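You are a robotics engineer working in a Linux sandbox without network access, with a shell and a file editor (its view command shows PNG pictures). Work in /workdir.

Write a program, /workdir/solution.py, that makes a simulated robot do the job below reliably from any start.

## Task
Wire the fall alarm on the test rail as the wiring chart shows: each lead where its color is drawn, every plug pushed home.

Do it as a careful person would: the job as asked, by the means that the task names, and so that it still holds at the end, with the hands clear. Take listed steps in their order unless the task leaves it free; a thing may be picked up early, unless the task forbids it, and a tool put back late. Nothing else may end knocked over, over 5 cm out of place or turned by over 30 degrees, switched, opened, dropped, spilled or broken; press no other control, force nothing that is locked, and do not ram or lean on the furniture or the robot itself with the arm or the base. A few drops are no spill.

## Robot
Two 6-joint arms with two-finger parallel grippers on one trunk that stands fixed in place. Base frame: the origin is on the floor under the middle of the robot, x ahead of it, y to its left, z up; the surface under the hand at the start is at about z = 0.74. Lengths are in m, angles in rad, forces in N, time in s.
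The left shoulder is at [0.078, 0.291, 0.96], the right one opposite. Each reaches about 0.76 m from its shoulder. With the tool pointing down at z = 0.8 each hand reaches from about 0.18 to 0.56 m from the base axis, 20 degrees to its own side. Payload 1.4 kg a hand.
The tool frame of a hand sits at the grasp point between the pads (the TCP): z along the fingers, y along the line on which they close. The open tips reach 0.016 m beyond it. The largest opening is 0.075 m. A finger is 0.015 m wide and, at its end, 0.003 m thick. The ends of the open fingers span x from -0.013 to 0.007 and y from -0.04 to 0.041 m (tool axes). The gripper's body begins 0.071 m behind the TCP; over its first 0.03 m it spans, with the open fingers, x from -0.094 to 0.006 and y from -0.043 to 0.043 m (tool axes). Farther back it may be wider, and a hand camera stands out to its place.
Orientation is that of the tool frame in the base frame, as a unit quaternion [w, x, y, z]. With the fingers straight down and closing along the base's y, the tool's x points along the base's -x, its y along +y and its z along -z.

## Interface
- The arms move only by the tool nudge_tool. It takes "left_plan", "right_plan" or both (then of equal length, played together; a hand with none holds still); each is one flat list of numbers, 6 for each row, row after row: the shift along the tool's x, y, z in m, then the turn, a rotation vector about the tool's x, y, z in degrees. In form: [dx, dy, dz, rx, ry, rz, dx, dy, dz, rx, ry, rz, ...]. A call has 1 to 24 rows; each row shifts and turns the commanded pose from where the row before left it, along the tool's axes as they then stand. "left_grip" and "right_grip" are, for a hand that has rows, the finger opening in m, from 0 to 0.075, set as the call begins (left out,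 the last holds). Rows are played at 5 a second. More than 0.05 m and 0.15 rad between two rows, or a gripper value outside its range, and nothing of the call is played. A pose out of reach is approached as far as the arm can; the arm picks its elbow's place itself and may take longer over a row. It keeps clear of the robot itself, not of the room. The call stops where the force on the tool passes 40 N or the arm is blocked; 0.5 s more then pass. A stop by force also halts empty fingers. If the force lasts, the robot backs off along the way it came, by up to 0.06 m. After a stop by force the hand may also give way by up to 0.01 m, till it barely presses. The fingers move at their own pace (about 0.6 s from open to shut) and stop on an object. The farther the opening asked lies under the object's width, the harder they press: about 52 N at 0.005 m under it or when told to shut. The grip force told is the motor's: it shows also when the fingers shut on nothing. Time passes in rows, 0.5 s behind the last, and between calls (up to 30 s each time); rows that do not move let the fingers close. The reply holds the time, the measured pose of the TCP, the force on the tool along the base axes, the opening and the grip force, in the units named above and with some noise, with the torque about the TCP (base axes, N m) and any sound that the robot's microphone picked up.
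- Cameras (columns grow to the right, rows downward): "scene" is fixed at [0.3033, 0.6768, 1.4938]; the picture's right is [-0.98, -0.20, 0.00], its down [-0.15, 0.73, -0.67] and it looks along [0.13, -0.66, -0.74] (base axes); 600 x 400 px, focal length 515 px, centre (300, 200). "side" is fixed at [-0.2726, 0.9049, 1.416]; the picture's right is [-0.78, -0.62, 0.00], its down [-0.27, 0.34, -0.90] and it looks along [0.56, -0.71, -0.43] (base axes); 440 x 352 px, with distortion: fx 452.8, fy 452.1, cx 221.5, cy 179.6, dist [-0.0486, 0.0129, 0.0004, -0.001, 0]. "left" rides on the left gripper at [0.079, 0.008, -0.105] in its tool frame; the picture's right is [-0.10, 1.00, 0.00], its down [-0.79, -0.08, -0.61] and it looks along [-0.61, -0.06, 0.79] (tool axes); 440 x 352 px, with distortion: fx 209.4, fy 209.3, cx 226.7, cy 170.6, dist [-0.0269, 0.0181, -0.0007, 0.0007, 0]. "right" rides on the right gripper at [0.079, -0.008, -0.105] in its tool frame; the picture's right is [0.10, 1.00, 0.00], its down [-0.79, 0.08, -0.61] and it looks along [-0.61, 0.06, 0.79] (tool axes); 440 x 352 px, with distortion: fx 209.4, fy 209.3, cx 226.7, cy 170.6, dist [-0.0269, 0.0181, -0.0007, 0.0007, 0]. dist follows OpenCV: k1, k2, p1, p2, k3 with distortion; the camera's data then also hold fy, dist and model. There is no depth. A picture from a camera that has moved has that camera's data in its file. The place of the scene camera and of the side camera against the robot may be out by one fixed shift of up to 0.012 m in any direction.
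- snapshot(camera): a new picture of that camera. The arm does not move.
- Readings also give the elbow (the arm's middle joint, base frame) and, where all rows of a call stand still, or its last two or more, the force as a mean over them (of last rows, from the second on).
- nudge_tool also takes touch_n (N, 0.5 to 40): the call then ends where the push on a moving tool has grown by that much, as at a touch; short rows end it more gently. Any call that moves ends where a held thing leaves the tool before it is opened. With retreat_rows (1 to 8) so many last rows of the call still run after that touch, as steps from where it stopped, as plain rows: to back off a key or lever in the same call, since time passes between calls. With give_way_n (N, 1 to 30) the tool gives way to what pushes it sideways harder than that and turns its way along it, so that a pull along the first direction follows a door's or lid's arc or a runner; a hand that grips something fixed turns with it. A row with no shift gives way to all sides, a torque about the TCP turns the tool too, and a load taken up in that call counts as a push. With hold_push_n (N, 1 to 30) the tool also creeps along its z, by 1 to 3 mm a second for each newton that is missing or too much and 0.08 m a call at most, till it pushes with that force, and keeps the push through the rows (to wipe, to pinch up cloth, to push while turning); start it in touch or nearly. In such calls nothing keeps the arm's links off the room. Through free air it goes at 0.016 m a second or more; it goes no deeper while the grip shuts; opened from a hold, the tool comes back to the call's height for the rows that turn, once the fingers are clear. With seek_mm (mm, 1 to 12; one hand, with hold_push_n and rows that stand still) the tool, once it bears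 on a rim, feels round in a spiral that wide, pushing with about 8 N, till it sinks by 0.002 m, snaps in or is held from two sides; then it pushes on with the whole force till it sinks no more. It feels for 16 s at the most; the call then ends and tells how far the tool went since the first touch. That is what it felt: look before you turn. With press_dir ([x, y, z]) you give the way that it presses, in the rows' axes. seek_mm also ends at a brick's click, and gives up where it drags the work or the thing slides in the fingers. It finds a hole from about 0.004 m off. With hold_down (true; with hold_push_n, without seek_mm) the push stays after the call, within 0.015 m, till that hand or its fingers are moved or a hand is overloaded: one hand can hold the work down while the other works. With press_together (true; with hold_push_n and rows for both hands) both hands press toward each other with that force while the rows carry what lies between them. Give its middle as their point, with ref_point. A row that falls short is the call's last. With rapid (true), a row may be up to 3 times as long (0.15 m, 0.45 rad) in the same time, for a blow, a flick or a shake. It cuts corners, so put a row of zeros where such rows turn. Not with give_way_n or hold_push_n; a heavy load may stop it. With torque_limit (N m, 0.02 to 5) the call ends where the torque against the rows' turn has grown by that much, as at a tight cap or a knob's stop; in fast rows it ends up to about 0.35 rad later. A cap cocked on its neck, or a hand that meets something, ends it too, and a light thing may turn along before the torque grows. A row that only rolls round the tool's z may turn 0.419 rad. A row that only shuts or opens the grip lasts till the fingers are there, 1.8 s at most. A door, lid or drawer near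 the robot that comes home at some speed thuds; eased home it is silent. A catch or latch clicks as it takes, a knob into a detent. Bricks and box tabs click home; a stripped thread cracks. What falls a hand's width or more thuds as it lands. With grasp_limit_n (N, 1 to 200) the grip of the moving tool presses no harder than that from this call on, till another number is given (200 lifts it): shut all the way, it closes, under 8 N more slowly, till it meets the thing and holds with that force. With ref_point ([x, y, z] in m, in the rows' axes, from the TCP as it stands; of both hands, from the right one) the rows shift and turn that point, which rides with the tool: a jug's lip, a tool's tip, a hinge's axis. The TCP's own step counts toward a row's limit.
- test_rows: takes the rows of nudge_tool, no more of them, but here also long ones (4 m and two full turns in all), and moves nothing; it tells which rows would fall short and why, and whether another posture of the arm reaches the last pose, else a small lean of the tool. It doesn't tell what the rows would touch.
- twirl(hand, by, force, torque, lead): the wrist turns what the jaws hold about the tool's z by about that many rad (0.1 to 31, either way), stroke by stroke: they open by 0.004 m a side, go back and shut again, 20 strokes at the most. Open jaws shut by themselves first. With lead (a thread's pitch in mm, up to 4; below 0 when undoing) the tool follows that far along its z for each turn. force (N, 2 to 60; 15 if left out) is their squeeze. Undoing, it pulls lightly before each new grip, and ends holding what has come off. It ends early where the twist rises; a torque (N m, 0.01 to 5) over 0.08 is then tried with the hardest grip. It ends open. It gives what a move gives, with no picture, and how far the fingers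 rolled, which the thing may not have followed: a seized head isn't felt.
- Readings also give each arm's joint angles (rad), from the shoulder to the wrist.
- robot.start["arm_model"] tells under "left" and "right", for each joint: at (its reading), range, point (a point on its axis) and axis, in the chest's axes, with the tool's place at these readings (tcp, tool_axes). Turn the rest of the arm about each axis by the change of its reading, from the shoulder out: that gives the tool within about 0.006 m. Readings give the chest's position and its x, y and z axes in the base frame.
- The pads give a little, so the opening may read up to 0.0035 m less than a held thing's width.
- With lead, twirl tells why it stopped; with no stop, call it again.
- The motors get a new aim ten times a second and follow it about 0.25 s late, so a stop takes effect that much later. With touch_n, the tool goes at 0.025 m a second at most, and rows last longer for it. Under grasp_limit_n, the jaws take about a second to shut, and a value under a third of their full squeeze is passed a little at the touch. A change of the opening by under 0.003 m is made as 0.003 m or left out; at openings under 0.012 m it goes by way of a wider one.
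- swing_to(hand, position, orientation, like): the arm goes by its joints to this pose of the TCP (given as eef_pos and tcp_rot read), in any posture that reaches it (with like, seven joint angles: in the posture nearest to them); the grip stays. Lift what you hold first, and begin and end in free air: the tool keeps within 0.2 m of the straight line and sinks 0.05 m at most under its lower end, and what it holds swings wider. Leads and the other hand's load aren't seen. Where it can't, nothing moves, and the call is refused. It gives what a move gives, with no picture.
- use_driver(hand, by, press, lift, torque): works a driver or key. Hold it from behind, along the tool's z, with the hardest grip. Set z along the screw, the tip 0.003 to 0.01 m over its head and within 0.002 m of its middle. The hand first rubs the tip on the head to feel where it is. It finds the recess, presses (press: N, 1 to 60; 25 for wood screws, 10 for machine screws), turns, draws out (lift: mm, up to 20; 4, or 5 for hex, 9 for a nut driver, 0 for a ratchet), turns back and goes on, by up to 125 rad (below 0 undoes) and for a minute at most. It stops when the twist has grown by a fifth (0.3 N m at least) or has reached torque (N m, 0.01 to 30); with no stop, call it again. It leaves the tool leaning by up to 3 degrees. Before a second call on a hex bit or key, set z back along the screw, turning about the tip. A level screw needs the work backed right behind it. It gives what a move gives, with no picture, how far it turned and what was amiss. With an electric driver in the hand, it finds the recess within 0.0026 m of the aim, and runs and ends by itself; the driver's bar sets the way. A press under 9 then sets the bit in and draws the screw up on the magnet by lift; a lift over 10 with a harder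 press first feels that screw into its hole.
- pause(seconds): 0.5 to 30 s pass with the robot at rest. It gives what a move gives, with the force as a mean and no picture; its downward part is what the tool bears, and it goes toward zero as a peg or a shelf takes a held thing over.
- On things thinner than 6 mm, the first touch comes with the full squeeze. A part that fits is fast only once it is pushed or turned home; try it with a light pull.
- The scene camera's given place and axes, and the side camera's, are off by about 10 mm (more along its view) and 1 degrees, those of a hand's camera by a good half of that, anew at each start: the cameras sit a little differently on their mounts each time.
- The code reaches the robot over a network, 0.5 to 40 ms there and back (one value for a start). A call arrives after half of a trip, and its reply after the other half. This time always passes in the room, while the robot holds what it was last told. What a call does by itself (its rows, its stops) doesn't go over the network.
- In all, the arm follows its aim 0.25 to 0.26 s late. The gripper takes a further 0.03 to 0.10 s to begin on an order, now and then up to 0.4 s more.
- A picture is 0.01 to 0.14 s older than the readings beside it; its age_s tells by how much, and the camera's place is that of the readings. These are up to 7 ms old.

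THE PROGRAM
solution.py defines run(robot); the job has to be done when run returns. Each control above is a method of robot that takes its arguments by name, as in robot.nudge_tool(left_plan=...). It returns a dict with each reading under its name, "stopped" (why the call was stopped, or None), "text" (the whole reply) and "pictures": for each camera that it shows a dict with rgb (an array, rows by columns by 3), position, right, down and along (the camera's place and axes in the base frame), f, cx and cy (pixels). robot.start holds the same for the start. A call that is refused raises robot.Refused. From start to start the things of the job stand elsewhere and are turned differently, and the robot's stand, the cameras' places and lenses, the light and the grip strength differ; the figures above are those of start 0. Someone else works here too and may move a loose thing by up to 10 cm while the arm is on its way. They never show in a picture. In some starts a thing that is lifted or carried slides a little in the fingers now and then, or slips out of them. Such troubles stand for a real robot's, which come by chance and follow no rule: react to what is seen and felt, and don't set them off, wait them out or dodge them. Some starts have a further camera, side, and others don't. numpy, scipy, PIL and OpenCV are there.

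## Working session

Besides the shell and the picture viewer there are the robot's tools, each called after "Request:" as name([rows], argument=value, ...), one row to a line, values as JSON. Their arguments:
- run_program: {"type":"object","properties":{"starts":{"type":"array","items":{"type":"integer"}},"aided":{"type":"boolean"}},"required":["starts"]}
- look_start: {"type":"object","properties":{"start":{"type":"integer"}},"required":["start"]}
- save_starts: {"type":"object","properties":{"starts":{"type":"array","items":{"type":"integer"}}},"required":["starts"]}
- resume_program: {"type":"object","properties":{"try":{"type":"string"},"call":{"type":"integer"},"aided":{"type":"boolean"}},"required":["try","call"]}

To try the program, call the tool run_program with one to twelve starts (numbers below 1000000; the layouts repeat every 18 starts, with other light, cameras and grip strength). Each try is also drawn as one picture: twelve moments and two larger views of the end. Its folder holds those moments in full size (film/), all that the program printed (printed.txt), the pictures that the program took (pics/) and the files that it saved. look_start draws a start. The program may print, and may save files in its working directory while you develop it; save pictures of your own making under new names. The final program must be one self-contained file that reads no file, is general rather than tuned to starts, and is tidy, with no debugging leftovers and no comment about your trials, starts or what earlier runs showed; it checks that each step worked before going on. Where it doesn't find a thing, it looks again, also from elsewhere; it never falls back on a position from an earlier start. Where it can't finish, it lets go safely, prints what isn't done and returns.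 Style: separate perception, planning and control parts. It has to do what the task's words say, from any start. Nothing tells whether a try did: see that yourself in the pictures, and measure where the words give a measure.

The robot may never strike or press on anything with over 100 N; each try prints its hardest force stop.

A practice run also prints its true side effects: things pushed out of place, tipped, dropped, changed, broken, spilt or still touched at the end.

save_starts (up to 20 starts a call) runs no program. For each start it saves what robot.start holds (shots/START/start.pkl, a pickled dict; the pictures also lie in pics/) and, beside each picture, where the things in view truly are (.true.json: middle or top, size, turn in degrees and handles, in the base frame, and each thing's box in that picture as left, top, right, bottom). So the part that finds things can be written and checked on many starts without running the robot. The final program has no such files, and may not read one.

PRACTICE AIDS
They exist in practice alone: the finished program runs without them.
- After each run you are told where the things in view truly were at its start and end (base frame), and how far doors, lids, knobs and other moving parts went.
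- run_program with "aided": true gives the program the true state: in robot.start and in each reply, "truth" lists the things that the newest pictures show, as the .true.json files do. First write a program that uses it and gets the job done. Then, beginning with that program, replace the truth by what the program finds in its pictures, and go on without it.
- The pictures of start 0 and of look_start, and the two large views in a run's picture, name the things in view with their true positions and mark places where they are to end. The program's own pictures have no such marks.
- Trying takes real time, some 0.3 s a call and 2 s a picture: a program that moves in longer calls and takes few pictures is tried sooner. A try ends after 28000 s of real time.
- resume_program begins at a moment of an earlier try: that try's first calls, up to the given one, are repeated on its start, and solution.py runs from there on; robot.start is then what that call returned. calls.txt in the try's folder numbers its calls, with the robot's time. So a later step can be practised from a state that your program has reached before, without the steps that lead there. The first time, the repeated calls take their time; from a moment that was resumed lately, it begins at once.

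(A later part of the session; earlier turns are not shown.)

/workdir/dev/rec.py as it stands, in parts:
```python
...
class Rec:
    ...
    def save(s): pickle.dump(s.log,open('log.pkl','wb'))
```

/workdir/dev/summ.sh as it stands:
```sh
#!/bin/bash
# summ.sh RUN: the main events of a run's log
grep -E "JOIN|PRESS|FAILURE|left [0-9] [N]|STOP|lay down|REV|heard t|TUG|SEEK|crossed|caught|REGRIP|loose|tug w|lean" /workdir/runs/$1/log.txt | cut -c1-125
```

Request:
run_program(starts=[87,88,64,65,66,67,68,71,58,61,56,57])

```text
start 87: the program ran to its end; ended at 62 s after 35 calls; force stops 0; side effects: none; picture: runs/024_start87/film.png
truly, at the start (base frame, m): blue lead middle [0.414, 0.252, 0.744]; blue plug middle [0.356, 0.131, 0.747], turned 144.0 degrees; blue plug middle [0.316, 0.161, 0.747], turned 144.0 degrees; green lead middle [0.454, 0.298, 0.743]; green plug middle [0.501, 0.172, 0.747], turned -173.0 degrees; green plug middle [0.451, 0.166, 0.748], turned -173.0 degrees; yellow lead middle [0.388, -0.167, 0.748]; yellow plug middle [0.315, -0.053, 0.747], turned 10.0 degrees; yellow plug middle [0.364, -0.044, 0.747], turned 10.0 degrees; red lead middle [0.479, 0.101, 0.743]; red plug middle [0.47, -0.023, 0.747], turned 147.0 degrees; red plug middle [0.428, 0.004, 0.747], turned 147.0 degrees; black lead middle [0.384, -0.263, 0.743]; black plug middle [0.341, -0.147, 0.747], turned 8.0 degrees; black plug middle [0.39, -0.14, 0.747], turned 8.0 degrees
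truly, at the end (base frame, m): blue lead middle [0.414, 0.252, 0.744]; blue plug middle [0.356, 0.131, 0.747], turned 144.0 degrees; blue plug middle [0.316, 0.161, 0.747], turned 144.0 degrees; green lead middle [0.454, 0.298, 0.743]; green plug middle [0.501, 0.172, 0.747], turned -173.0 degrees; green plug middle [0.451, 0.166, 0.748], turned -173.0 degrees; yellow lead middle [0.388, -0.167, 0.748]; yellow plug middle [0.315, -0.053, 0.747], turned 10.0 degrees; yellow plug middle [0.364, -0.044, 0.747], turned 10.0 degrees; red lead middle [0.479, 0.101, 0.743]; red plug middle [0.47, -0.023, 0.747], turned 147.0 degrees; red plug middle [0.428, 0.004, 0.747], turned 147.0 degrees; black lead middle [0.384, -0.263, 0.743]; black plug middle [0.341, -0.147, 0.747], turned 8.0 degrees; black plug middle [0.39, -0.14, 0.747], turned 8.0 degrees
Stopped: the wiring chart cannot be read
Not done: socket 1 has no plug; socket 2 has no plug; socket 3 has no plug; socket 4 has no plug; socket 5 has no plug; socket 6 has no plug; socket 7 has no plug; socket 8 has no plug; socket 9 has no plug; socket 10 has no plug
failures [] {} t=62

start 88: the program ran to its end; ended at 1185 s after 622 calls; force stops 0; side effects: none; picture: runs/024_start88/film.png
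truly, at the start (base frame, m): blue lead middle [0.343, 0.217, 0.743]; blue plug middle [0.316, 0.087, 0.747], turned 158.0 degrees; blue plug middle [0.27, 0.106, 0.747], turned 158.0 degrees; green lead middle [0.45, 0.276, 0.743]; green plug middle [0.458, 0.142, 0.747], turned 169.0 degrees; green plug middle [0.409, 0.151, 0.747], turned 169.0 degrees; yellow lead middle [0.344, -0.213, 0.745]; yellow plug middle [0.269, -0.105, 0.747], turned 24.0 degrees; yellow plug middle [0.314, -0.084, 0.747], turned 24.0 degrees; red lead middle [0.425, 0.073, 0.743]; red plug middle [0.425, -0.052, 0.747], turned 160.0 degrees; red plug middle [0.378, -0.035, 0.747], turned 160.0 degrees; black lead middle [0.313, -0.351, 0.743]; black plug middle [0.283, -0.232, 0.747], turned 2.0 degrees; black plug middle [0.333, -0.23, 0.747], turned 2.0 degrees
truly, at the end (base frame, m): blue lead middle [0.398, 0.247, 0.76]; blue plug middle [0.48, 0.34, 0.78], turned -90.0 degrees; blue plug middle [0.48, 0.131, 0.78], turned -90.0 degrees; green lead middle [0.375, 0.201, 0.761]; green plug middle [0.48, 0.245, 0.78], turned -90.0 degrees; green plug middle [0.48, 0.085, 0.78], turned -90.0 degrees; yellow lead middle [0.41, -0.085, 0.79]; yellow plug middle [0.48, -0.089, 0.78], turned -90.0 degrees; yellow plug middle [0.48, 0.039, 0.78], turned -89.0 degrees; red lead middle [0.409, -0.17, 0.77]; red plug middle [0.48, -0.305, 0.78], turned 147.0 degrees; red plug middle [0.48, -0.135, 0.78], turned -90.0 degrees; black lead middle [0.369, -0.305, 0.76]; black plug middle [0.47, -0.181, 0.78], turned -89.0 degrees; black plug middle [0.47, -0.43, 0.78], turned -91.0 degrees
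failures [('es not find its socket', 'green'), ('s have missed the plug', 'yellow'), ('no longer where it was', 'yellow'), ('no longer where it was', 'yellow'), ('aken by the other hand', 'red'), ('aken by the other hand', 'red'), ('no longer where it was', 'red'), ('no longer where it was', 'red')] {} t=1185

start 64: the program ran to its end; ended at 1044 s after 536 calls; force stops 0; side effects: none; picture: runs/024_start64/film.png
truly, at the start (base frame, m): blue lead middle [0.317, 0.23, 0.743]; blue plug middle [0.327, 0.097, 0.747], turned 173.0 degrees; blue plug middle [0.277, 0.103, 0.747], turned 173.0 degrees; green lead middle [0.425, 0.388, 0.743]; green plug middle [0.452, 0.258, 0.747], turned -179.0 degrees; green plug middle [0.402, 0.257, 0.747], turned -179.0 degrees; yellow lead middle [0.279, -0.123, 0.743]; yellow plug middle [0.245, 0.005, 0.747], turned 4.0 degrees; yellow plug middle [0.294, 0.009, 0.747], turned 4.0 degrees; red lead middle [0.454, 0.073, 0.743]; red plug middle [0.441, -0.063, 0.747], turned 149.0 degrees; red plug middle [0.399, -0.037, 0.747], turned 149.0 degrees; black lead middle [0.452, -0.302, 0.743]; black plug middle [0.411, -0.19, 0.747], turned 16.0 degrees; black plug middle [0.459, -0.177, 0.747], turned 16.0 degrees
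truly, at the end (base frame, m): blue lead middle [0.38, 0.335, 0.764]; blue plug middle [0.48, 0.231, 0.78], turned -90.0 degrees; blue plug middle [0.48, 0.44, 0.78], turned -90.0 degrees; green lead middle [0.357, 0.27, 0.758]; green plug middle [0.48, 0.345, 0.78], turned -90.0 degrees; green plug middle [0.48, 0.185, 0.78], turned -90.0 degrees; yellow lead middle [0.366, 0.076, 0.76]; yellow plug middle [0.48, 0.011, 0.78], turned -90.0 degrees; yellow plug middle [0.48, 0.139, 0.78], turned -90.0 degrees; red lead middle [0.362, -0.123, 0.76]; red plug middle [0.48, -0.035, 0.78], turned 70.0 degrees; red plug middle [0.48, -0.205, 0.78], turned -90.0 degrees; black lead middle [0.392, -0.205, 0.761]; black plug middle [0.47, -0.329, 0.78], turned -91.0 degrees; black plug middle [0.47, -0.081, 0.78], turned -90.0 degrees
failures [(' taken in another grip', 'red'), (' taken in another grip', 'red'), ('no longer where it was', 'yellow'), ('s have missed the plug', 'red'), ('no longer where it was', 'red'), ('aken by the other hand', 'red')] {7: 1} t=1044

start 65: the program ran to its end; ended at 938 s after 516 calls; force stops 2, the hardest at 40 N; side effects: none; picture: runs/024_start65/film.png
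truly, at the start (base frame, m): blue lead middle [0.422, 0.118, 0.743]; blue plug middle [0.421, -0.015, 0.747], turned 168.0 degrees; blue plug middle [0.372, -0.005, 0.747], turned 168.0 degrees; green lead middle [0.504, 0.334, 0.743]; green plug middle [0.506, 0.198, 0.747], turned 165.0 degrees; green plug middle [0.458, 0.212, 0.747], turned 165.0 degrees; yellow lead middle [0.398, -0.24, 0.743]; yellow plug middle [0.35, -0.116, 0.747], turned 10.0 degrees; yellow plug middle [0.399, -0.107, 0.747], turned 10.0 degrees; red lead middle [0.486, 0.021, 0.743]; red plug middle [0.491, -0.113, 0.747], turned 172.0 degrees; red plug middle [0.442, -0.105, 0.747], turned 172.0 degrees; black lead middle [0.371, -0.359, 0.744]; black plug middle [0.34, -0.239, 0.747], turned 2.0 degrees; black plug middle [0.391, -0.237, 0.748], turned 4.0 degrees
truly, at the end (base frame, m): blue lead middle [0.44, 0.247, 0.772]; blue plug middle [0.53, 0.131, 0.78], turned -90.0 degrees; blue plug middle [0.53, 0.34, 0.78], turned -90.0 degrees; green lead middle [0.424, 0.166, 0.755]; green plug middle [0.53, 0.085, 0.78], turned -90.0 degrees; green plug middle [0.53, 0.245, 0.78], turned -90.0 degrees; yellow lead middle [0.425, -0.073, 0.763]; yellow plug middle [0.53, 0.039, 0.78], turned -90.0 degrees; yellow plug middle [0.529, -0.089, 0.78], turned -90.0 degrees; red lead middle [0.433, -0.198, 0.76]; red plug middle [0.53, -0.305, 0.78], turned -90.0 degrees; red plug middle [0.53, -0.135, 0.78], turned -90.0 degrees; black lead middle [0.42, -0.309, 0.762]; black plug middle [0.52, -0.181, 0.78], turned -89.0 degrees; black plug middle [0.52, -0.43, 0.78], turned -91.0 degrees
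failures [('no longer where it was', 'blue'), ('aken by the other hand', 'red'), ('he fingers are held up', 'red'), ('aken by the other hand', 'red'), ('no longer where it was', 'yellow')] {} t=938

start 66: the program ran to its end; ended at 751 s after 396 calls; force stops 0; side effects: none; picture: runs/024_start66/film.png
truly, at the start (base frame, m): blue lead middle [0.246, 0.311, 0.743]; blue plug middle [0.302, 0.19, 0.747], turned -166.0 degrees; blue plug middle [0.253, 0.178, 0.747], turned -166.0 degrees; green lead middle [0.455, 0.451, 0.743]; green plug middle [0.45, 0.315, 0.747], turned 158.0 degrees; green plug middle [0.403, 0.334, 0.747], turned 158.0 degrees; yellow lead middle [0.376, -0.021, 0.743]; yellow plug middle [0.366, 0.113, 0.747], turned -10.0 degrees; yellow plug middle [0.415, 0.104, 0.747], turned -10.0 degrees; red lead middle [0.418, 0.125, 0.743]; red plug middle [0.44, -0.007, 0.747], turned 179.0 degrees; red plug middle [0.39, -0.006, 0.747], turned 179.0 degrees; black lead middle [0.456, -0.214, 0.743]; black plug middle [0.412, -0.111, 0.747], turned 29.0 degrees; black plug middle [0.455, -0.087, 0.747], turned 29.0 degrees; wiring chart middle [0.694, 0.192, 0.873], turned -88.0 degrees
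truly, at the end (base frame, m): blue lead middle [0.42, 0.392, 0.768]; blue plug middle [0.48, 0.49, 0.78], turned -90.0 degrees; blue plug middle [0.48, 0.281, 0.78], turned -90.0 degrees; green lead middle [0.418, 0.378, 0.772]; green plug middle [0.48, 0.395, 0.78], turned -90.0 degrees; green plug middle [0.48, 0.235, 0.78], turned -91.0 degrees; yellow lead middle [0.355, 0.116, 0.759]; yellow plug middle [0.48, 0.189, 0.78], turned -90.0 degrees; yellow plug middle [0.48, 0.061, 0.78], turned -90.0 degrees; red lead middle [0.359, -0.057, 0.762]; red plug middle [0.48, 0.015, 0.78], turned -90.0 degrees; red plug middle [0.48, -0.155, 0.78], turned -90.0 degrees; black lead middle [0.369, -0.149, 0.761]; black plug middle [0.47, -0.031, 0.78], turned -90.0 degrees; black plug middle [0.47, -0.28, 0.78], turned -90.0 degrees
failures [('no longer where it was', 'black'), ('aken by the other hand', 'red')] {} t=751

start 67: the program ran to its end; ended at 912 s after 484 calls; force stops 0; side effects: none; picture: runs/024_start67/film.png
truly, at the start (base frame, m): blue lead middle [0.437, 0.262, 0.743]; blue plug middle [0.39, 0.136, 0.747], turned 144.0 degrees; blue plug middle [0.349, 0.165, 0.747], turned 144.0 degrees; green lead middle [0.504, 0.346, 0.743]; green plug middle [0.494, 0.204, 0.747], turned 156.0 degrees; green plug middle [0.479, 0.24, 0.747], turned 159.0 degrees; yellow lead middle [0.381, -0.201, 0.743]; yellow plug middle [0.329, -0.078, 0.747], turned 12.0 degrees; yellow plug middle [0.378, -0.068, 0.747], turned 12.0 degrees; red lead middle [0.467, 0.086, 0.743]; red plug middle [0.507, -0.041, 0.747], turned -173.0 degrees; red plug middle [0.458, -0.047, 0.747], turned -173.0 degrees; black lead middle [0.492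, -0.333, 0.743]; black plug middle [0.45, -0.218, 0.747], turned 10.0 degrees; black plug middle [0.499, -0.209, 0.747], turned 10.0 degrees
truly, at the end (base frame, m): blue lead middle [0.44, 0.266, 0.765]; blue plug middle [0.53, 0.39, 0.78], turned -90.0 degrees; blue plug middle [0.53, 0.181, 0.78], turned -90.0 degrees; green lead middle [0.426, 0.247, 0.763]; green plug middle [0.53, 0.295, 0.78], turned -90.0 degrees; green plug middle [0.53, 0.135, 0.78], turned -91.0 degrees; yellow lead middle [0.404, 0.021, 0.759]; yellow plug middle [0.53, 0.089, 0.78], turned -90.0 degrees; yellow plug middle [0.53, -0.039, 0.78], turned -90.0 degrees; red lead middle [0.431, -0.153, 0.768]; red plug middle [0.53, -0.085, 0.78], turned -90.0 degrees; red plug middle [0.53, -0.255, 0.78], turned -91.0 degrees; black lead middle [0.46, -0.282, 0.761]; black plug middle [0.52, -0.38, 0.779], turned -91.0 degrees; black plug middle [0.52, -0.131, 0.78], turned -89.0 degrees
failures [('no longer where it was', 'yellow'), ('ot lie as it seemed to', 'yellow'), ('he fingers are held up', 'blue'), ('he fingers are held up', 'yellow'), ('s have missed the plug', 'blue'), ('no longer where it was', 'blue'), (' drawn out by its lead', 'yellow'), ('no longer where it was', 'yellow')] {} t=912

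start 68: the program ran to its end; ended at 787 s after 418 calls; force stops 3, the hardest at 40 N; side effects: none; picture: runs/024_start68/film.png
truly, at the start (base frame, m): blue lead middle [0.314, 0.273, 0.743]; blue plug middle [0.325, 0.14, 0.747], turned 174.0 degrees; blue plug middle [0.275, 0.145, 0.747], turned 174.0 degrees; green lead middle [0.43, 0.366, 0.743]; green plug middle [0.453, 0.235, 0.747], turned 179.0 degrees; green plug middle [0.403, 0.236, 0.747], turned 179.0 degrees; yellow lead middle [0.311, -0.117, 0.743]; yellow plug middle [0.3, 0.016, 0.747], turned -6.0 degrees; yellow plug middle [0.349, 0.011, 0.747], turned -6.0 degrees; red lead middle [0.417, 0.084, 0.743]; red plug middle [0.458, -0.043, 0.747], turned -173.0 degrees; red plug middle [0.408, -0.049, 0.747], turned -173.0 degrees; black lead middle [0.414, -0.295, 0.743]; black plug middle [0.406, -0.172, 0.747], turned -8.0 degrees; black plug middle [0.456, -0.179, 0.747], turned -8.0 degrees
truly, at the end (base frame, m): blue lead middle [0.383, 0.294, 0.772]; blue plug middle [0.48, 0.181, 0.78], turned -90.0 degrees; blue plug middle [0.48, 0.39, 0.78], turned -90.0 degrees; green lead middle [0.367, 0.237, 0.761]; green plug middle [0.48, 0.295, 0.78], turned -90.0 degrees; green plug middle [0.48, 0.135, 0.78], turned -90.0 degrees; yellow lead middle [0.452, 0.037, 0.775]; yellow plug middle [0.48, -0.039, 0.78], turned -91.0 degrees; yellow plug middle [0.477, 0.089, 0.78], turned -89.0 degrees; red lead middle [0.426, -0.104, 0.778]; red plug middle [0.48, -0.085, 0.78], turned -90.0 degrees; red plug middle [0.48, -0.255, 0.78], turned 77.0 degrees; black lead middle [0.369, -0.255, 0.76]; black plug middle [0.47, -0.131, 0.78], turned -90.0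 degrees; black plug middle [0.47, -0.38, 0.78], turned -91.0 degrees
failures [('no longer where it was', 'yellow'), ('he fingers are held up', 'yellow'), (' drawn out by its lead', 'yellow')] {4: 1} t=787

start 71: the program ran to its end; ended at 773 s after 406 calls; force stops 0; side effects: none; picture: runs/024_start71/film.png
truly, at the start (base frame, m): blue lead middle [0.386, 0.202, 0.743]; blue plug middle [0.334, 0.079, 0.747], turned 147.0 degrees; blue plug middle [0.292, 0.106, 0.747], turned 147.0 degrees; green lead middle [0.445, 0.268, 0.744]; green plug middle [0.453, 0.135, 0.747], turned 173.0 degrees; green plug middle [0.404, 0.141, 0.747], turned 172.0 degrees; yellow lead middle [0.347, -0.163, 0.743]; yellow plug middle [0.307, -0.039, 0.747], turned 7.0 degrees; yellow plug middle [0.357, -0.032, 0.747], turned 7.0 degrees; red lead middle [0.433, 0.007, 0.743]; red plug middle [0.458, -0.125, 0.747], turned -180.0 degrees; red plug middle [0.408, -0.125, 0.747], turned -180.0 degrees; black lead middle [0.329, -0.379, 0.743]; black plug middle [0.345, -0.257, 0.747], turned -19.0 degrees; black plug middle [0.392, -0.273, 0.747], turned -19.0 degrees
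truly, at the end (base frame, m): blue lead middle [0.437, 0.242, 0.755]; blue plug middle [0.48, 0.34, 0.78], turned -90.0 degrees; blue plug middle [0.48, 0.131, 0.78], turned -90.0 degrees; green lead middle [0.357, 0.175, 0.761]; green plug middle [0.48, 0.245, 0.78], turned -90.0 degrees; green plug middle [0.48, 0.085, 0.78], turned -90.0 degrees; yellow lead middle [0.355, -0.03, 0.758]; yellow plug middle [0.48, 0.039, 0.78], turned -90.0 degrees; yellow plug middle [0.48, -0.089, 0.78], turned -90.0 degrees; red lead middle [0.368, -0.216, 0.766]; red plug middle [0.48, -0.305, 0.78], turned -90.0 degrees; red plug middle [0.48, -0.135, 0.78], turned -67.0 degrees; black lead middle [0.369, -0.305, 0.761]; black plug middle [0.47, -0.181, 0.78], turned -90.0 degrees; black plug middle [0.469, -0.43, 0.78], turned -90.0 degrees
failures [('he fingers are held up', 'blue'), ('aken by the other hand', 'red'), ('s have missed the lead', 'blue')] {} t=772

start 58: the program ran to its end; ended at 1209 s after 637 calls; force stops 0; side effects: none; picture: runs/024_start58/film.png
truly, at the start (base frame, m): blue lead middle [0.426, 0.179, 0.744]; blue plug middle [0.468, 0.05, 0.747], turned 168.0 degrees; blue plug middle [0.419, 0.06, 0.747], turned 168.0 degrees; green lead middle [0.425, 0.336, 0.743]; green plug middle [0.494, 0.223, 0.747], turned -160.0 degrees; green plug middle [0.447, 0.205, 0.747], turned -160.0 degrees; yellow lead middle [0.404, -0.227, 0.743]; yellow plug middle [0.357, -0.101, 0.747], turned 9.0 degrees; yellow plug middle [0.406, -0.094, 0.747], turned 10.0 degrees; red lead middle [0.481, 0.05, 0.743]; red plug middle [0.509, -0.082, 0.747], turned 174.0 degrees; red plug middle [0.459, -0.077, 0.747], turned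 174.0 degrees; black lead middle [0.401, -0.285, 0.745]; black plug middle [0.455, -0.171, 0.747], turned -40.0 degrees; black plug middle [0.497, -0.208, 0.747], turned -36.0 degrees
truly, at the end (base frame, m): blue lead middle [0.443, 0.28, 0.771]; blue plug middle [0.53, 0.181, 0.78], turned -90.0 degrees; blue plug middle [0.53, 0.39, 0.78], turned -90.0 degrees; green lead middle [0.41, 0.204, 0.759]; green plug middle [0.53, 0.295, 0.78], turned -90.0 degrees; green plug middle [0.53, 0.135, 0.78], turned -90.0 degrees; yellow lead middle [0.431, -0.025, 0.762]; yellow plug middle [0.53, 0.089, 0.78], turned -90.0 degrees; yellow plug middle [0.53, -0.039, 0.78], turned -90.0 degrees; red lead middle [0.455, -0.127, 0.773]; red plug middle [0.53, -0.255, 0.78], turned 90.0 degrees; red plug middle [0.53, -0.085, 0.78], turned -90.0 degrees; black lead middle [0.419, -0.254, 0.761]; black plug middle [0.519, -0.131, 0.78], turned -90.0 degrees; black plug middle [0.52, -0.379, 0.78], turned -91.0 degrees
failures [('aken by the other hand', 'red'), ('no longer where it was', 'red'), ('he fingers are held up', 'blue'), (' drawn out by its lead', 'blue'), (' taken in another grip', 'blue'), ('no longer where it was', 'red'), ('no longer where it was', 'yellow'), ('he fingers are held up', 'red'), ('no longer where it was', 'red'), (' drawn out by its lead', 'red'), ('he fingers are held up', 'red'), (' drawn out by its lead', 'red'), ('he fingers are held up', 'red'), ('s have missed the lead', 'red')] {} t=1209

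start 61: the program ran to its end; ended at 1337 s after 707 calls; force stops 1, the hardest at 40 N; side effects: none; picture: runs/024_start61/film.png
truly, at the start (base frame, m): blue lead middle [0.266, 0.171, 0.743]; blue plug middle [0.338, 0.058, 0.747], turned -158.0 degrees; blue plug middle [0.291, 0.04, 0.747], turned -158.0 degrees; green lead middle [0.425, 0.264, 0.743]; green plug middle [0.437, 0.131, 0.747], turned 174.0 degrees; green plug middle [0.387, 0.136, 0.747], turned 174.0 degrees; yellow lead middle [0.32, -0.24, 0.743]; yellow plug middle [0.289, -0.11, 0.747], turned 2.0 degrees; yellow plug middle [0.339, -0.108, 0.747], turned 2.0 degrees; red lead middle [0.399, -0.075, 0.743]; red plug middle [0.449, -0.199, 0.747], turned -169.0 degrees; red plug middle [0.4, -0.208, 0.747], turned -169.0 degrees; black lead middle [0.446, -0.433, 0.743]; black plug middle [0.399, -0.321, 0.747], turned 14.0 degrees; black plug middle [0.447, -0.308, 0.747], turned 14.0 degrees
truly, at the end (base frame, m): blue lead middle [0.382, 0.188, 0.769]; blue plug middle [0.48, 0.081, 0.78], turned -90.0 degrees; blue plug middle [0.48, 0.29, 0.78], turned -90.0 degrees; green lead middle [0.401, 0.106, 0.769]; green plug middle [0.48, 0.195, 0.78], turned -90.0 degrees; green plug middle [0.48, 0.035, 0.78], turned -90.0 degrees; yellow lead middle [0.354, -0.079, 0.758]; yellow plug middle [0.48, -0.011, 0.78], turned -90.0 degrees; yellow plug middle [0.48, -0.139, 0.78], turned -90.0 degrees; red lead middle [0.371, -0.298, 0.767]; red plug middle [0.48, -0.355, 0.78], turned -99.0 degrees; red plug middle [0.48, -0.185, 0.78], turned -90.0 degrees; black lead middle [0.44, -0.376, 0.777]; black plug middle [0.469, -0.479, 0.78], turned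 -93.0 degrees; black plug middle [0.47, -0.232, 0.78], turned 86.0 degrees
failures [(' taken in another grip', 'red'), ('es not find its socket', 'black'), ('es not find its socket', 'black'), ('no longer where it was', 'yellow'), ('no longer where it was', 'yellow')] {} t=1337

start 56: the program ran to its end; ended at 1468 s after 800 calls; force stops 0; side effects: none; picture: runs/024_start56/film.png
truly, at the start (base frame, m): blue lead middle [0.312, 0.247, 0.743]; blue plug middle [0.309, 0.114, 0.747], turned 168.0 degrees; blue plug middle [0.26, 0.124, 0.747], turned 168.0 degrees; green lead middle [0.462, 0.363, 0.743]; green plug middle [0.465, 0.226, 0.747], turned 156.0 degrees; green plug middle [0.42, 0.246, 0.747], turned 156.0 degrees; yellow lead middle [0.296, -0.192, 0.743]; yellow plug middle [0.256, -0.065, 0.747], turned 7.0 degrees; yellow plug middle [0.305, -0.059, 0.747], turned 7.0 degrees; red lead middle [0.439, 0.079, 0.743]; red plug middle [0.438, -0.054, 0.747], turned 169.0 degrees; red plug middle [0.389, -0.045, 0.747], turned 169.0 degrees; black lead middle [0.378, -0.325, 0.743]; black plug middle [0.342, -0.207, 0.747], turned 5.0 degrees; black plug middle [0.392, -0.203, 0.747], turned 5.0 degrees; wiring chart middle [0.689, -0.001, 0.873], turned -90.0 degrees
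truly, at the end (base frame, m): blue lead middle [0.402, 0.293, 0.774]; blue plug middle [0.48, 0.39, 0.78], turned -90.0 degrees; blue plug middle [0.48, 0.181, 0.78], turned -90.0 degrees; green lead middle [0.393, 0.268, 0.773]; green plug middle [0.48, 0.295, 0.78], turned -90.0 degrees; green plug middle [0.48, 0.135, 0.78], turned -90.0 degrees; yellow lead middle [0.368, 0.026, 0.759]; yellow plug middle [0.48, -0.039, 0.78], turned -90.0 degrees; yellow plug middle [0.48, 0.089, 0.78], turned -90.0 degrees; red lead middle [0.404, -0.234, 0.767]; red plug middle [0.48, -0.255, 0.78], turned -90.0 degrees; red plug middle [0.48, -0.085, 0.78], turned -90.0 degrees; black lead middle [0.408, -0.251, 0.77]; black plug middle [0.468, -0.379, 0.78], turned -93.0 degrees; black plug middle [0.47, -0.131, 0.779], turned -32.0 degrees
failures [('no longer where it was', 'yellow'), ('s have missed the plug', 'black'), ('no longer where it was', 'black'), ('s have missed the plug', 'black'), ('s have missed the plug', 'black'), ('y right in the fingers', 'green'), ('s have missed the plug', 'black'), ('no longer where it was', 'black'), ('s have missed the lead', 'black'), ('no longer where it was', 'black'), ('no longer where it was', 'black'), (' drawn out by its lead', 'black'), ('ot lie as it seemed to', 'black'), (' drawn out by its lead', 'black'), ('y right in the fingers', 'black'), ('s have missed the plug', 'black')] {} t=1468

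start 57: the program ran to its end; ended at 691 s after 368 calls; force stops 0; side effects: none; picture: runs/024_start57/film.png
truly, at the start (base frame, m): blue lead middle [0.317, 0.212, 0.743]; blue plug middle [0.348, 0.082, 0.747], turned -177.0 degrees; blue plug middle [0.298, 0.08, 0.747], turned -177.0 degrees; green lead middle [0.493, 0.255, 0.743]; green plug middle [0.503, 0.122, 0.747], turned 173.0 degrees; green plug middle [0.453, 0.128, 0.747], turned 173.0 degrees; yellow lead middle [0.319, -0.222, 0.743]; yellow plug middle [0.342, -0.091, 0.747], turned -21.0 degrees; yellow plug middle [0.389, -0.109, 0.747], turned -21.0 degrees; red lead middle [0.466, -0.015, 0.743]; red plug middle [0.484, -0.147, 0.747], turned 177.0 degrees; red plug middle [0.434, -0.144, 0.747], turned 177.0 degrees; black lead middle [0.422, -0.372, 0.743]; black plug middle [0.388, -0.253, 0.747], turned 4.0 degrees; black plug middle [0.438, -0.249, 0.747], turned 4.0 degrees
truly, at the end (base frame, m): blue lead middle [0.441, 0.259, 0.776]; blue plug middle [0.53, 0.131, 0.78], turned -90.0 degrees; blue plug middle [0.53, 0.34, 0.78], turned -90.0 degrees; green lead middle [0.422, 0.169, 0.76]; green plug middle [0.53, 0.085, 0.78], turned -90.0 degrees; green plug middle [0.53, 0.245, 0.78], turned -90.0 degrees; yellow lead middle [0.406, -0.038, 0.759]; yellow plug middle [0.53, 0.039, 0.78], turned -89.0 degrees; yellow plug middle [0.53, -0.089, 0.78], turned -90.0 degrees; red lead middle [0.423, -0.213, 0.766]; red plug middle [0.53, -0.135, 0.78], turned -90.0 degrees; red plug middle [0.53, -0.305, 0.78], turned 59.0 degrees; black lead middle [0.419, -0.304, 0.76]; black plug middle [0.52, -0.181, 0.78], turned -89.0 degrees; black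 plug middle [0.52, -0.429, 0.78], turned -91.0 degrees
failures [('aken by the other hand', 'red'), ('no longer where it was', 'yellow')] {} t=691
```

```bash
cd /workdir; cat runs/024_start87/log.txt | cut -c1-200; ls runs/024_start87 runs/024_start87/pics
```

```text
11 survey left [29, 19, 5, 6, 18] [535.5  25.2 779.5  -0.7]
13    look left 4 [-0.7  0.3 -0.9  0.3 -0.1 -0.1]
13 chart None
15    look left 0 [ 0.2 -0.1  0.3 -0.1  0.1 -0. ]
15 chart None
17    look left 0 [ 0.1 -0.   0.1 -0.   0.  -0. ]
17 chart None
28 survey right [20, 19, 0, 0, 15] [535.4  27.7 779.5   1.9]
30    look right 0 [ 0.  0.  0.  0.  0. -0.]
30 chart None
32    look right 0 [ 0.  0.  0.  0.  0. -0.]
32 chart None
34    look right 0 [ 0.  0.  0.  0.  0. -0.]
34 chart None
runs/024_start87:
calls.txt
film
film.png
log.pkl
log.txt
pics
printed.txt
solution.py

runs/024_start87/pics:
000_left.json
000_left.png
000_right.json
000_right.png
000_scene.json
000_scene.png
000_side.json
000_side.png
004_left.json
004_left.png
006_left.json
006_left.png
009_left.json
009_left.png
011_left.json
011_left.png
014_left.json
014_left.png
017_left.json
017_left.png
019_left.json
019_left.png
022_left.json
022_left.png
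026_right.json
026_right.png
028_right.json
028_right.png
031_right.json
031_right.png
033_right.json
033_right.png
036_right.json
036_right.png
039_right.json
039_right.png
041_right.json
041_right.png
044_right.json
044_right.png
```

```bash
cd /workdir && dev/summ.sh 024_start68; grep -n "socket\|seated" runs/024_start68/log.txt | tail -50 | cut -c1-120
```

```text
28 JOIN green 1 [-31.3 220.7 -32. ] -91 t=46
60 JOIN black 9 [ -30.2 -203.7  -32. ] 82 t=114
93 JOIN black 7 [ -77.1 -197.2  -32. ] 81 t=173
123 JOIN red 6 [-28.6 -57.2 -32. ] -83 t=224
156 JOIN red 8 [-51.  -58.3 -32. ] -34 t=285
159 JOIN green 3 [-80.3 223.3 -32. ] -92 t=294
190 JOIN red 8 [-51.1 -58.2 -32. ] -34 t=354
219 JOIN yellow 5 [-136.4  -26.1  -32. ] 84 t=409
221 FAILURE the plug is no longer where it was
221 JOIN blue 2 [-158.7  125.8  -32. ] -96 t=412
253 JOIN blue 0 [-207.7  131.7  -32. ] -96 t=475
283 JOIN yellow 5 [-146.4 -167.1  -31.9] 111 t=530
297 FAILURE the fingers are held up
297 JOIN yellow 5 [-186.2  -20.7  -31.9] 84 t=553
325 JOIN yellow 4 [-146.7 -161.9  -31.9] 107 t=607
327 TUG yellow (('right', 0, 0.0, 180, 0.0), array([ 293., -185.]), array([ 279.1, -263.8]))
331    tug width 0.0033
338 FAILURE the plug had to be drawn out by its lead
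338 JOIN yellow 4 [-152.6 -200.6  -31.9] 60 t=630
349    lean 19.0
358   REGRIP
358   lay down at [-115.    22.4  -31.9] 0
365    loose [ 7.   1.  -0.5] 13
385    STOP right stopped in row 9 (right hand): the force on the tool passed its limit  [-1.7 -2.1  0.2]
386   left 4 NOT SNAPPED
390 PRESS 4 0.0024999999999999996
399    STOP left stopped in row 13 (left hand): the force on the tool passed its limit  [-4.4  1.2  5.3]
401    STOP left stopped in row 11 (left hand): the force on the tool passed its limit  [-2.5  0.1  1.2]
47:60    seated? gap -1.0 fill 0.90 range 0.36
48:60    socket 1 -0.001
89:93    seated? gap -0.5 fill 0.90 range 0.39
90:93    socket 9 -0.0005
130:123    seated? gap 0.5 fill 0.89 range 0.41
131:123    socket 7 0.0005
172:156    seated? gap -1.5 fill 0.91 range 0.36
173:156    socket 6 -0.0015
218:190    seated? gap -1.0 fill 0.91 range 0.36
219:190    socket 3 -0.001
257:219    seated? gap -1.0 fill 0.92 range 0.41
258:219    socket 8 -0.001
302:253    seated? gap -0.5 fill 0.89 range 0.35
303:253    socket 2 -0.0005
342:283    seated? gap 0.0 fill 0.91 range 0.36
343:283    socket 0 0.0
397:325    seated? gap -1.0 fill 0.91 range 0.38
398:325    socket 5 -0.001
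466:389    seated? gap 2.5 fill 0.94 range 0.41
467:389    socket 4 0.0024999999999999996
489:408    seated? gap 2.5 fill 0.97 range 0.36
490:408    socket 4 0.0024999999999999996
492:410    seated? gap -0.5 fill 0.84 range 0.32
493:410    socket 2 -0.0005
494:410    seated? gap -1.0 fill 0.86 range 0.32
495:410    socket 3 -0.001
496:410    seated? gap 0.5 fill 0.96 range 0.33
497:410    socket 4 0.0005
499:412    seated? gap -0.5 fill 0.87 range 0.32
500:412    socket 0 -0.0005
501:412    seated? gap -1.0 fill 0.85 range 0.32
502:412    socket 1 -0.001
504:415    seated? gap -1.5 fill 0.87 range 0.33
505:415    socket 5 -0.0015
506:415    seated? gap -0.5 fill 0.88 range 0.32
507:415    socket 6 -0.0005
508:415    seated? gap -0.5 fill 0.86 range 0.32
509:415    socket 7 -0.0005
511:417    seated? gap 0.0 fill 0.89 range 0.32
512:417    socket 8 0.0
513:417    seated? gap 0.0 fill 0.91 range 0.33
514:417    socket 9 0.0
```

```bash
cd /workdir && python3 - <<'E'
from PIL import Image
import glob
fs=['017_left','019_left','022_left','039_right','041_right','044_right']
ims=[Image.open(f'runs/024_start87/pics/{f}.png') for f in fs]
W=Image.new('RGB',(440*3,352*2))
for i,im in enumerate(ims): W.paste(im,(440*(i%3),352*(i//3)))
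W.save('v/m.png')
E
sed -n 398,490p runs/024_start68/log.txt | cut -c1-150
```

```text
325    socket 5 -0.001
325    under []
325 JOIN yellow 4 [-146.7 -161.9  -31.9] 107 t=607
327    look right 7 [-0.3 -0.7  0.   0.1  0.  -0. ]
327    under ['red']
327   go
327   over 4 [-142.1 -164.6  -31.9] 76 misfit 0.10 ('right', 40, 0, 0, 0.0)
327 TUG yellow (('right', 0, 0.0, 180, 0.0), array([ 293., -185.]), array([ 279.1, -263.8]))
331    tug width 0.0033
336    look right 0 [ 0.   0.4 -0.  -0.  -0.   0. ]
338    look right 3 [-0.2 -0.  -0.  -0.2 -0.1  0.3]
338 FAILURE the plug had to be drawn out by its lead
338    under ['red']
338 JOIN yellow 4 [-152.6 -200.6  -31.9] 60 t=630
340    look right 6 [ 0.5 -0.1 -0.1  0.1  0.1 -0.2]
340    under ['red']
340   go
340   over 4 [-152.8 -201.5  -31.9] 60 misfit 0.11 ('right', 40, 0, 0, 0.0)
342    look right 7 [-0.4  0.1 -0.4  0.2  0.2 -0.4]
342    free [-1.6  0.6  2.9 21.5 -7.   1.6] misfit 0.08 flat 0.11
342    seen [-1.7  0.4  3.   0.   0.  -1.6] misfit 0.11
342    lying [ 0.4 -0.1  0.4  0.3  0.3 -3.7] misfit 0.47
344    look right 0 [ 0.1  0.1  0.2 -0.1 -0.1  0.1]
344    lying [-1.   1.1  0.2  2.9 -0.7  1.6] misfit 0.30
344    correct [ 5.1  0.9  1.6 -3.2 -0.7 -4.3]
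347    look right 0 [ 0.   0.   0.1 -0.  -0.   0.1]
347    lying [ 0.4 -1.4  0.8 -0.6 -0.  -1.3] misfit 0.74
347    hand off [ 4.3 -1.9  3.7]
349    closed 0.0211 [ 2.6  0.  14.2]
349    lean 19.0
352    closed 0.0142 [ 1.3  0.  18.9]
352    way out 0.07 40
355    look right 0 [ 0.   0.   0.1 -0.  -0.   0.1]
355    held [ 0.1 -0.7 -1.8 -0.4 -0.2  0.1] misfit 0.21 width 0.0142
355    tail cover 0.98 of 104
358    look right 7 [ 0.3 -0.7  0.7  0.5  0.2  0.1]
358    held [ 6.4  0.2 -1.  -0.1 -9.3  0.3] misfit 0.17 width 0.0142
358   REGRIP
358   lay down at [-115.    22.4  -31.9] 0
360    look right 10 [ 0.2 -0.1 -0.2 -0.1 -0.1 -0.3]
360    held [ 2.   0.1 -1.1 -0.2 -0.1 -0.2] misfit 0.34 width 0.0142
365    look right 7 [-0.7  0.3  0.2 -0.1  0.   0.2]
365    loose [ 7.   1.  -0.5] 13
367    closed 0.0142 [ 0.6 -0.  17.4]
369    look right 9 [ 1.3 -0.1 -0.1  0.1  0.2 -0.4]
369    held [ 2.2 -0.4  1.6 -0.4 -1.   0.3] misfit 0.39 width 0.0139
369    tail cover 0.99 of 117
371    look right 6 [-1.7 -1.3  0.1  0.1 -0.4  0.3]
371    held [ 0.8 -0.3 -0.4  0.2  0.2 -0.5] misfit 0.40 width 0.0139
372    at -18 [-18.2  -1.2   0.7  -1.2   0.2  -0. ] [-2.  -5.8  0.4]
373    look right 0 [ 0.2  0.7 -0.2 -0.2  0.1 -0. ]
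373    held [ 0.7  0.3 -0.5 -0.4  0.3  0.3] misfit 0.46 width 0.0139
374    at -0.014 [-16.7   1.1   0.5  -1.1   0.4   0.3] [-1.  -5.2  0.6]
375    at -0.011 [-10.9   0.5   0.7   0.    0.6  -0.1] [-1.9 -5.6  0.4]
376    look right 0 [ 0.1  0.2 -0.1 -0.1  0.  -0. ]
376    held [ 0.6  0.1 -0.1  0.2  0.2  0. ] misfit 0.48 width 0.0139
377    at -0.008 [-9.   0.5  0.1  0.5  0.9 -0.1] [-1.5 -5.3  0.5]
378    at 0.006 [-0.2  2.6  1.   1.7  0.1  0. ] [-4.2 -5.9  1.1]
379    push 8 3 [14.2  2.   1.9  0.9 -0.9 -0.9] room 23.2
380    push 20 6 [23.9  1.9  1.6  0.3 -0.6 -0.8] room 18.4
381    push 20 10 [24.6  1.7  1.2 -0.3 -0.2 -0.8] room 17.1
382    push 20 15 [24.9  1.9  0.7 -0.5 -0.1 -0.7] room 16.5
383    push 20 10 [24.9  1.8  0.8 -0.5 -0.1 -0.7] room 16.5
384    push 27 12 [25.   1.8  0.9 -0.1 -0.2 -0.8] room 16.6
385    STOP right stopped in row 9 (right hand): the force on the tool passed its limit  [-1.7 -2.1  0.2]
385    push 33 14 [29.  -3.4  0.9 -0.2 -0.7 -1.6] room 13.0
386   left 4 NOT SNAPPED
389    look right 3 [ 0.5  0.1  0.6  0.1  0.1 -0. ]
389    seated? gap 2.5 fill 0.94 range 0.41
389    socket 4 0.0024999999999999996
390 PRESS 4 0.0024999999999999996
392    look left 3 [-0.5  0.8 -0.4 -0.1 -0.   0.3]
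392    lying [ 0.  -0.2  1.4 -0.4 -2.8  1.6] misfit 0.39
394    look left 0 [ 0.2 -0.2  0.1  0.   0.   0. ]
394    lying [-1.2 -0.1  0.5 -2.6 -4.2  1.7] misfit 0.28
396    look left 0 [ 0.1 -0.1  0.1  0.   0.   0. ]
396    lying [ 0.7 -2.   0.1  0.1 -1.2 -4.3] misfit 0.64
396    hand off [-0.9  0.3 -0.8]
397    closed 0.0142 [-3.2 -0.  16.7]
398    push 8 3 [27.4  0.8  1.2  1.3 -0.7 -0.2] room 12.1
399    STOP left stopped in row 13 (left hand): the force on the tool passed its limit  [-4.4  1.2  5.3]
399    push 20 6 [27.5  1.8  1.3  0.7 -0.9 -0. ] room 12.4
400    push 20 10 [27.3  1.8  0.2  0.2  0.1  0. ] room 11.0
401    STOP left stopped in row 11 (left hand): the force on the tool passed its limit  [-2.5  0.1  1.2]
401    push 20 15 [27.5  1.7  0.2 -0.3 -0.3  0. ] room 11.3
402    push 20 10 [27.4  1.5 -0.3  0.1  0.4 -0.1] room 10.4
403    heard snap
403    push 27 12 [29.8  1.6  0.2 -0.2 -0.3 -0. ] room 9.2
404    push 17 6 [29.9  1.9  0.   0.1  0.2  0. ] room 8.6
405   left 4 snapped
408    look left 3 [ 0.1  0.2  0.5 -0.   0.  -0. ]
408    seated? gap 2.5 fill 0.97 range 0.36
408    socket 4 0.0024999999999999996
```

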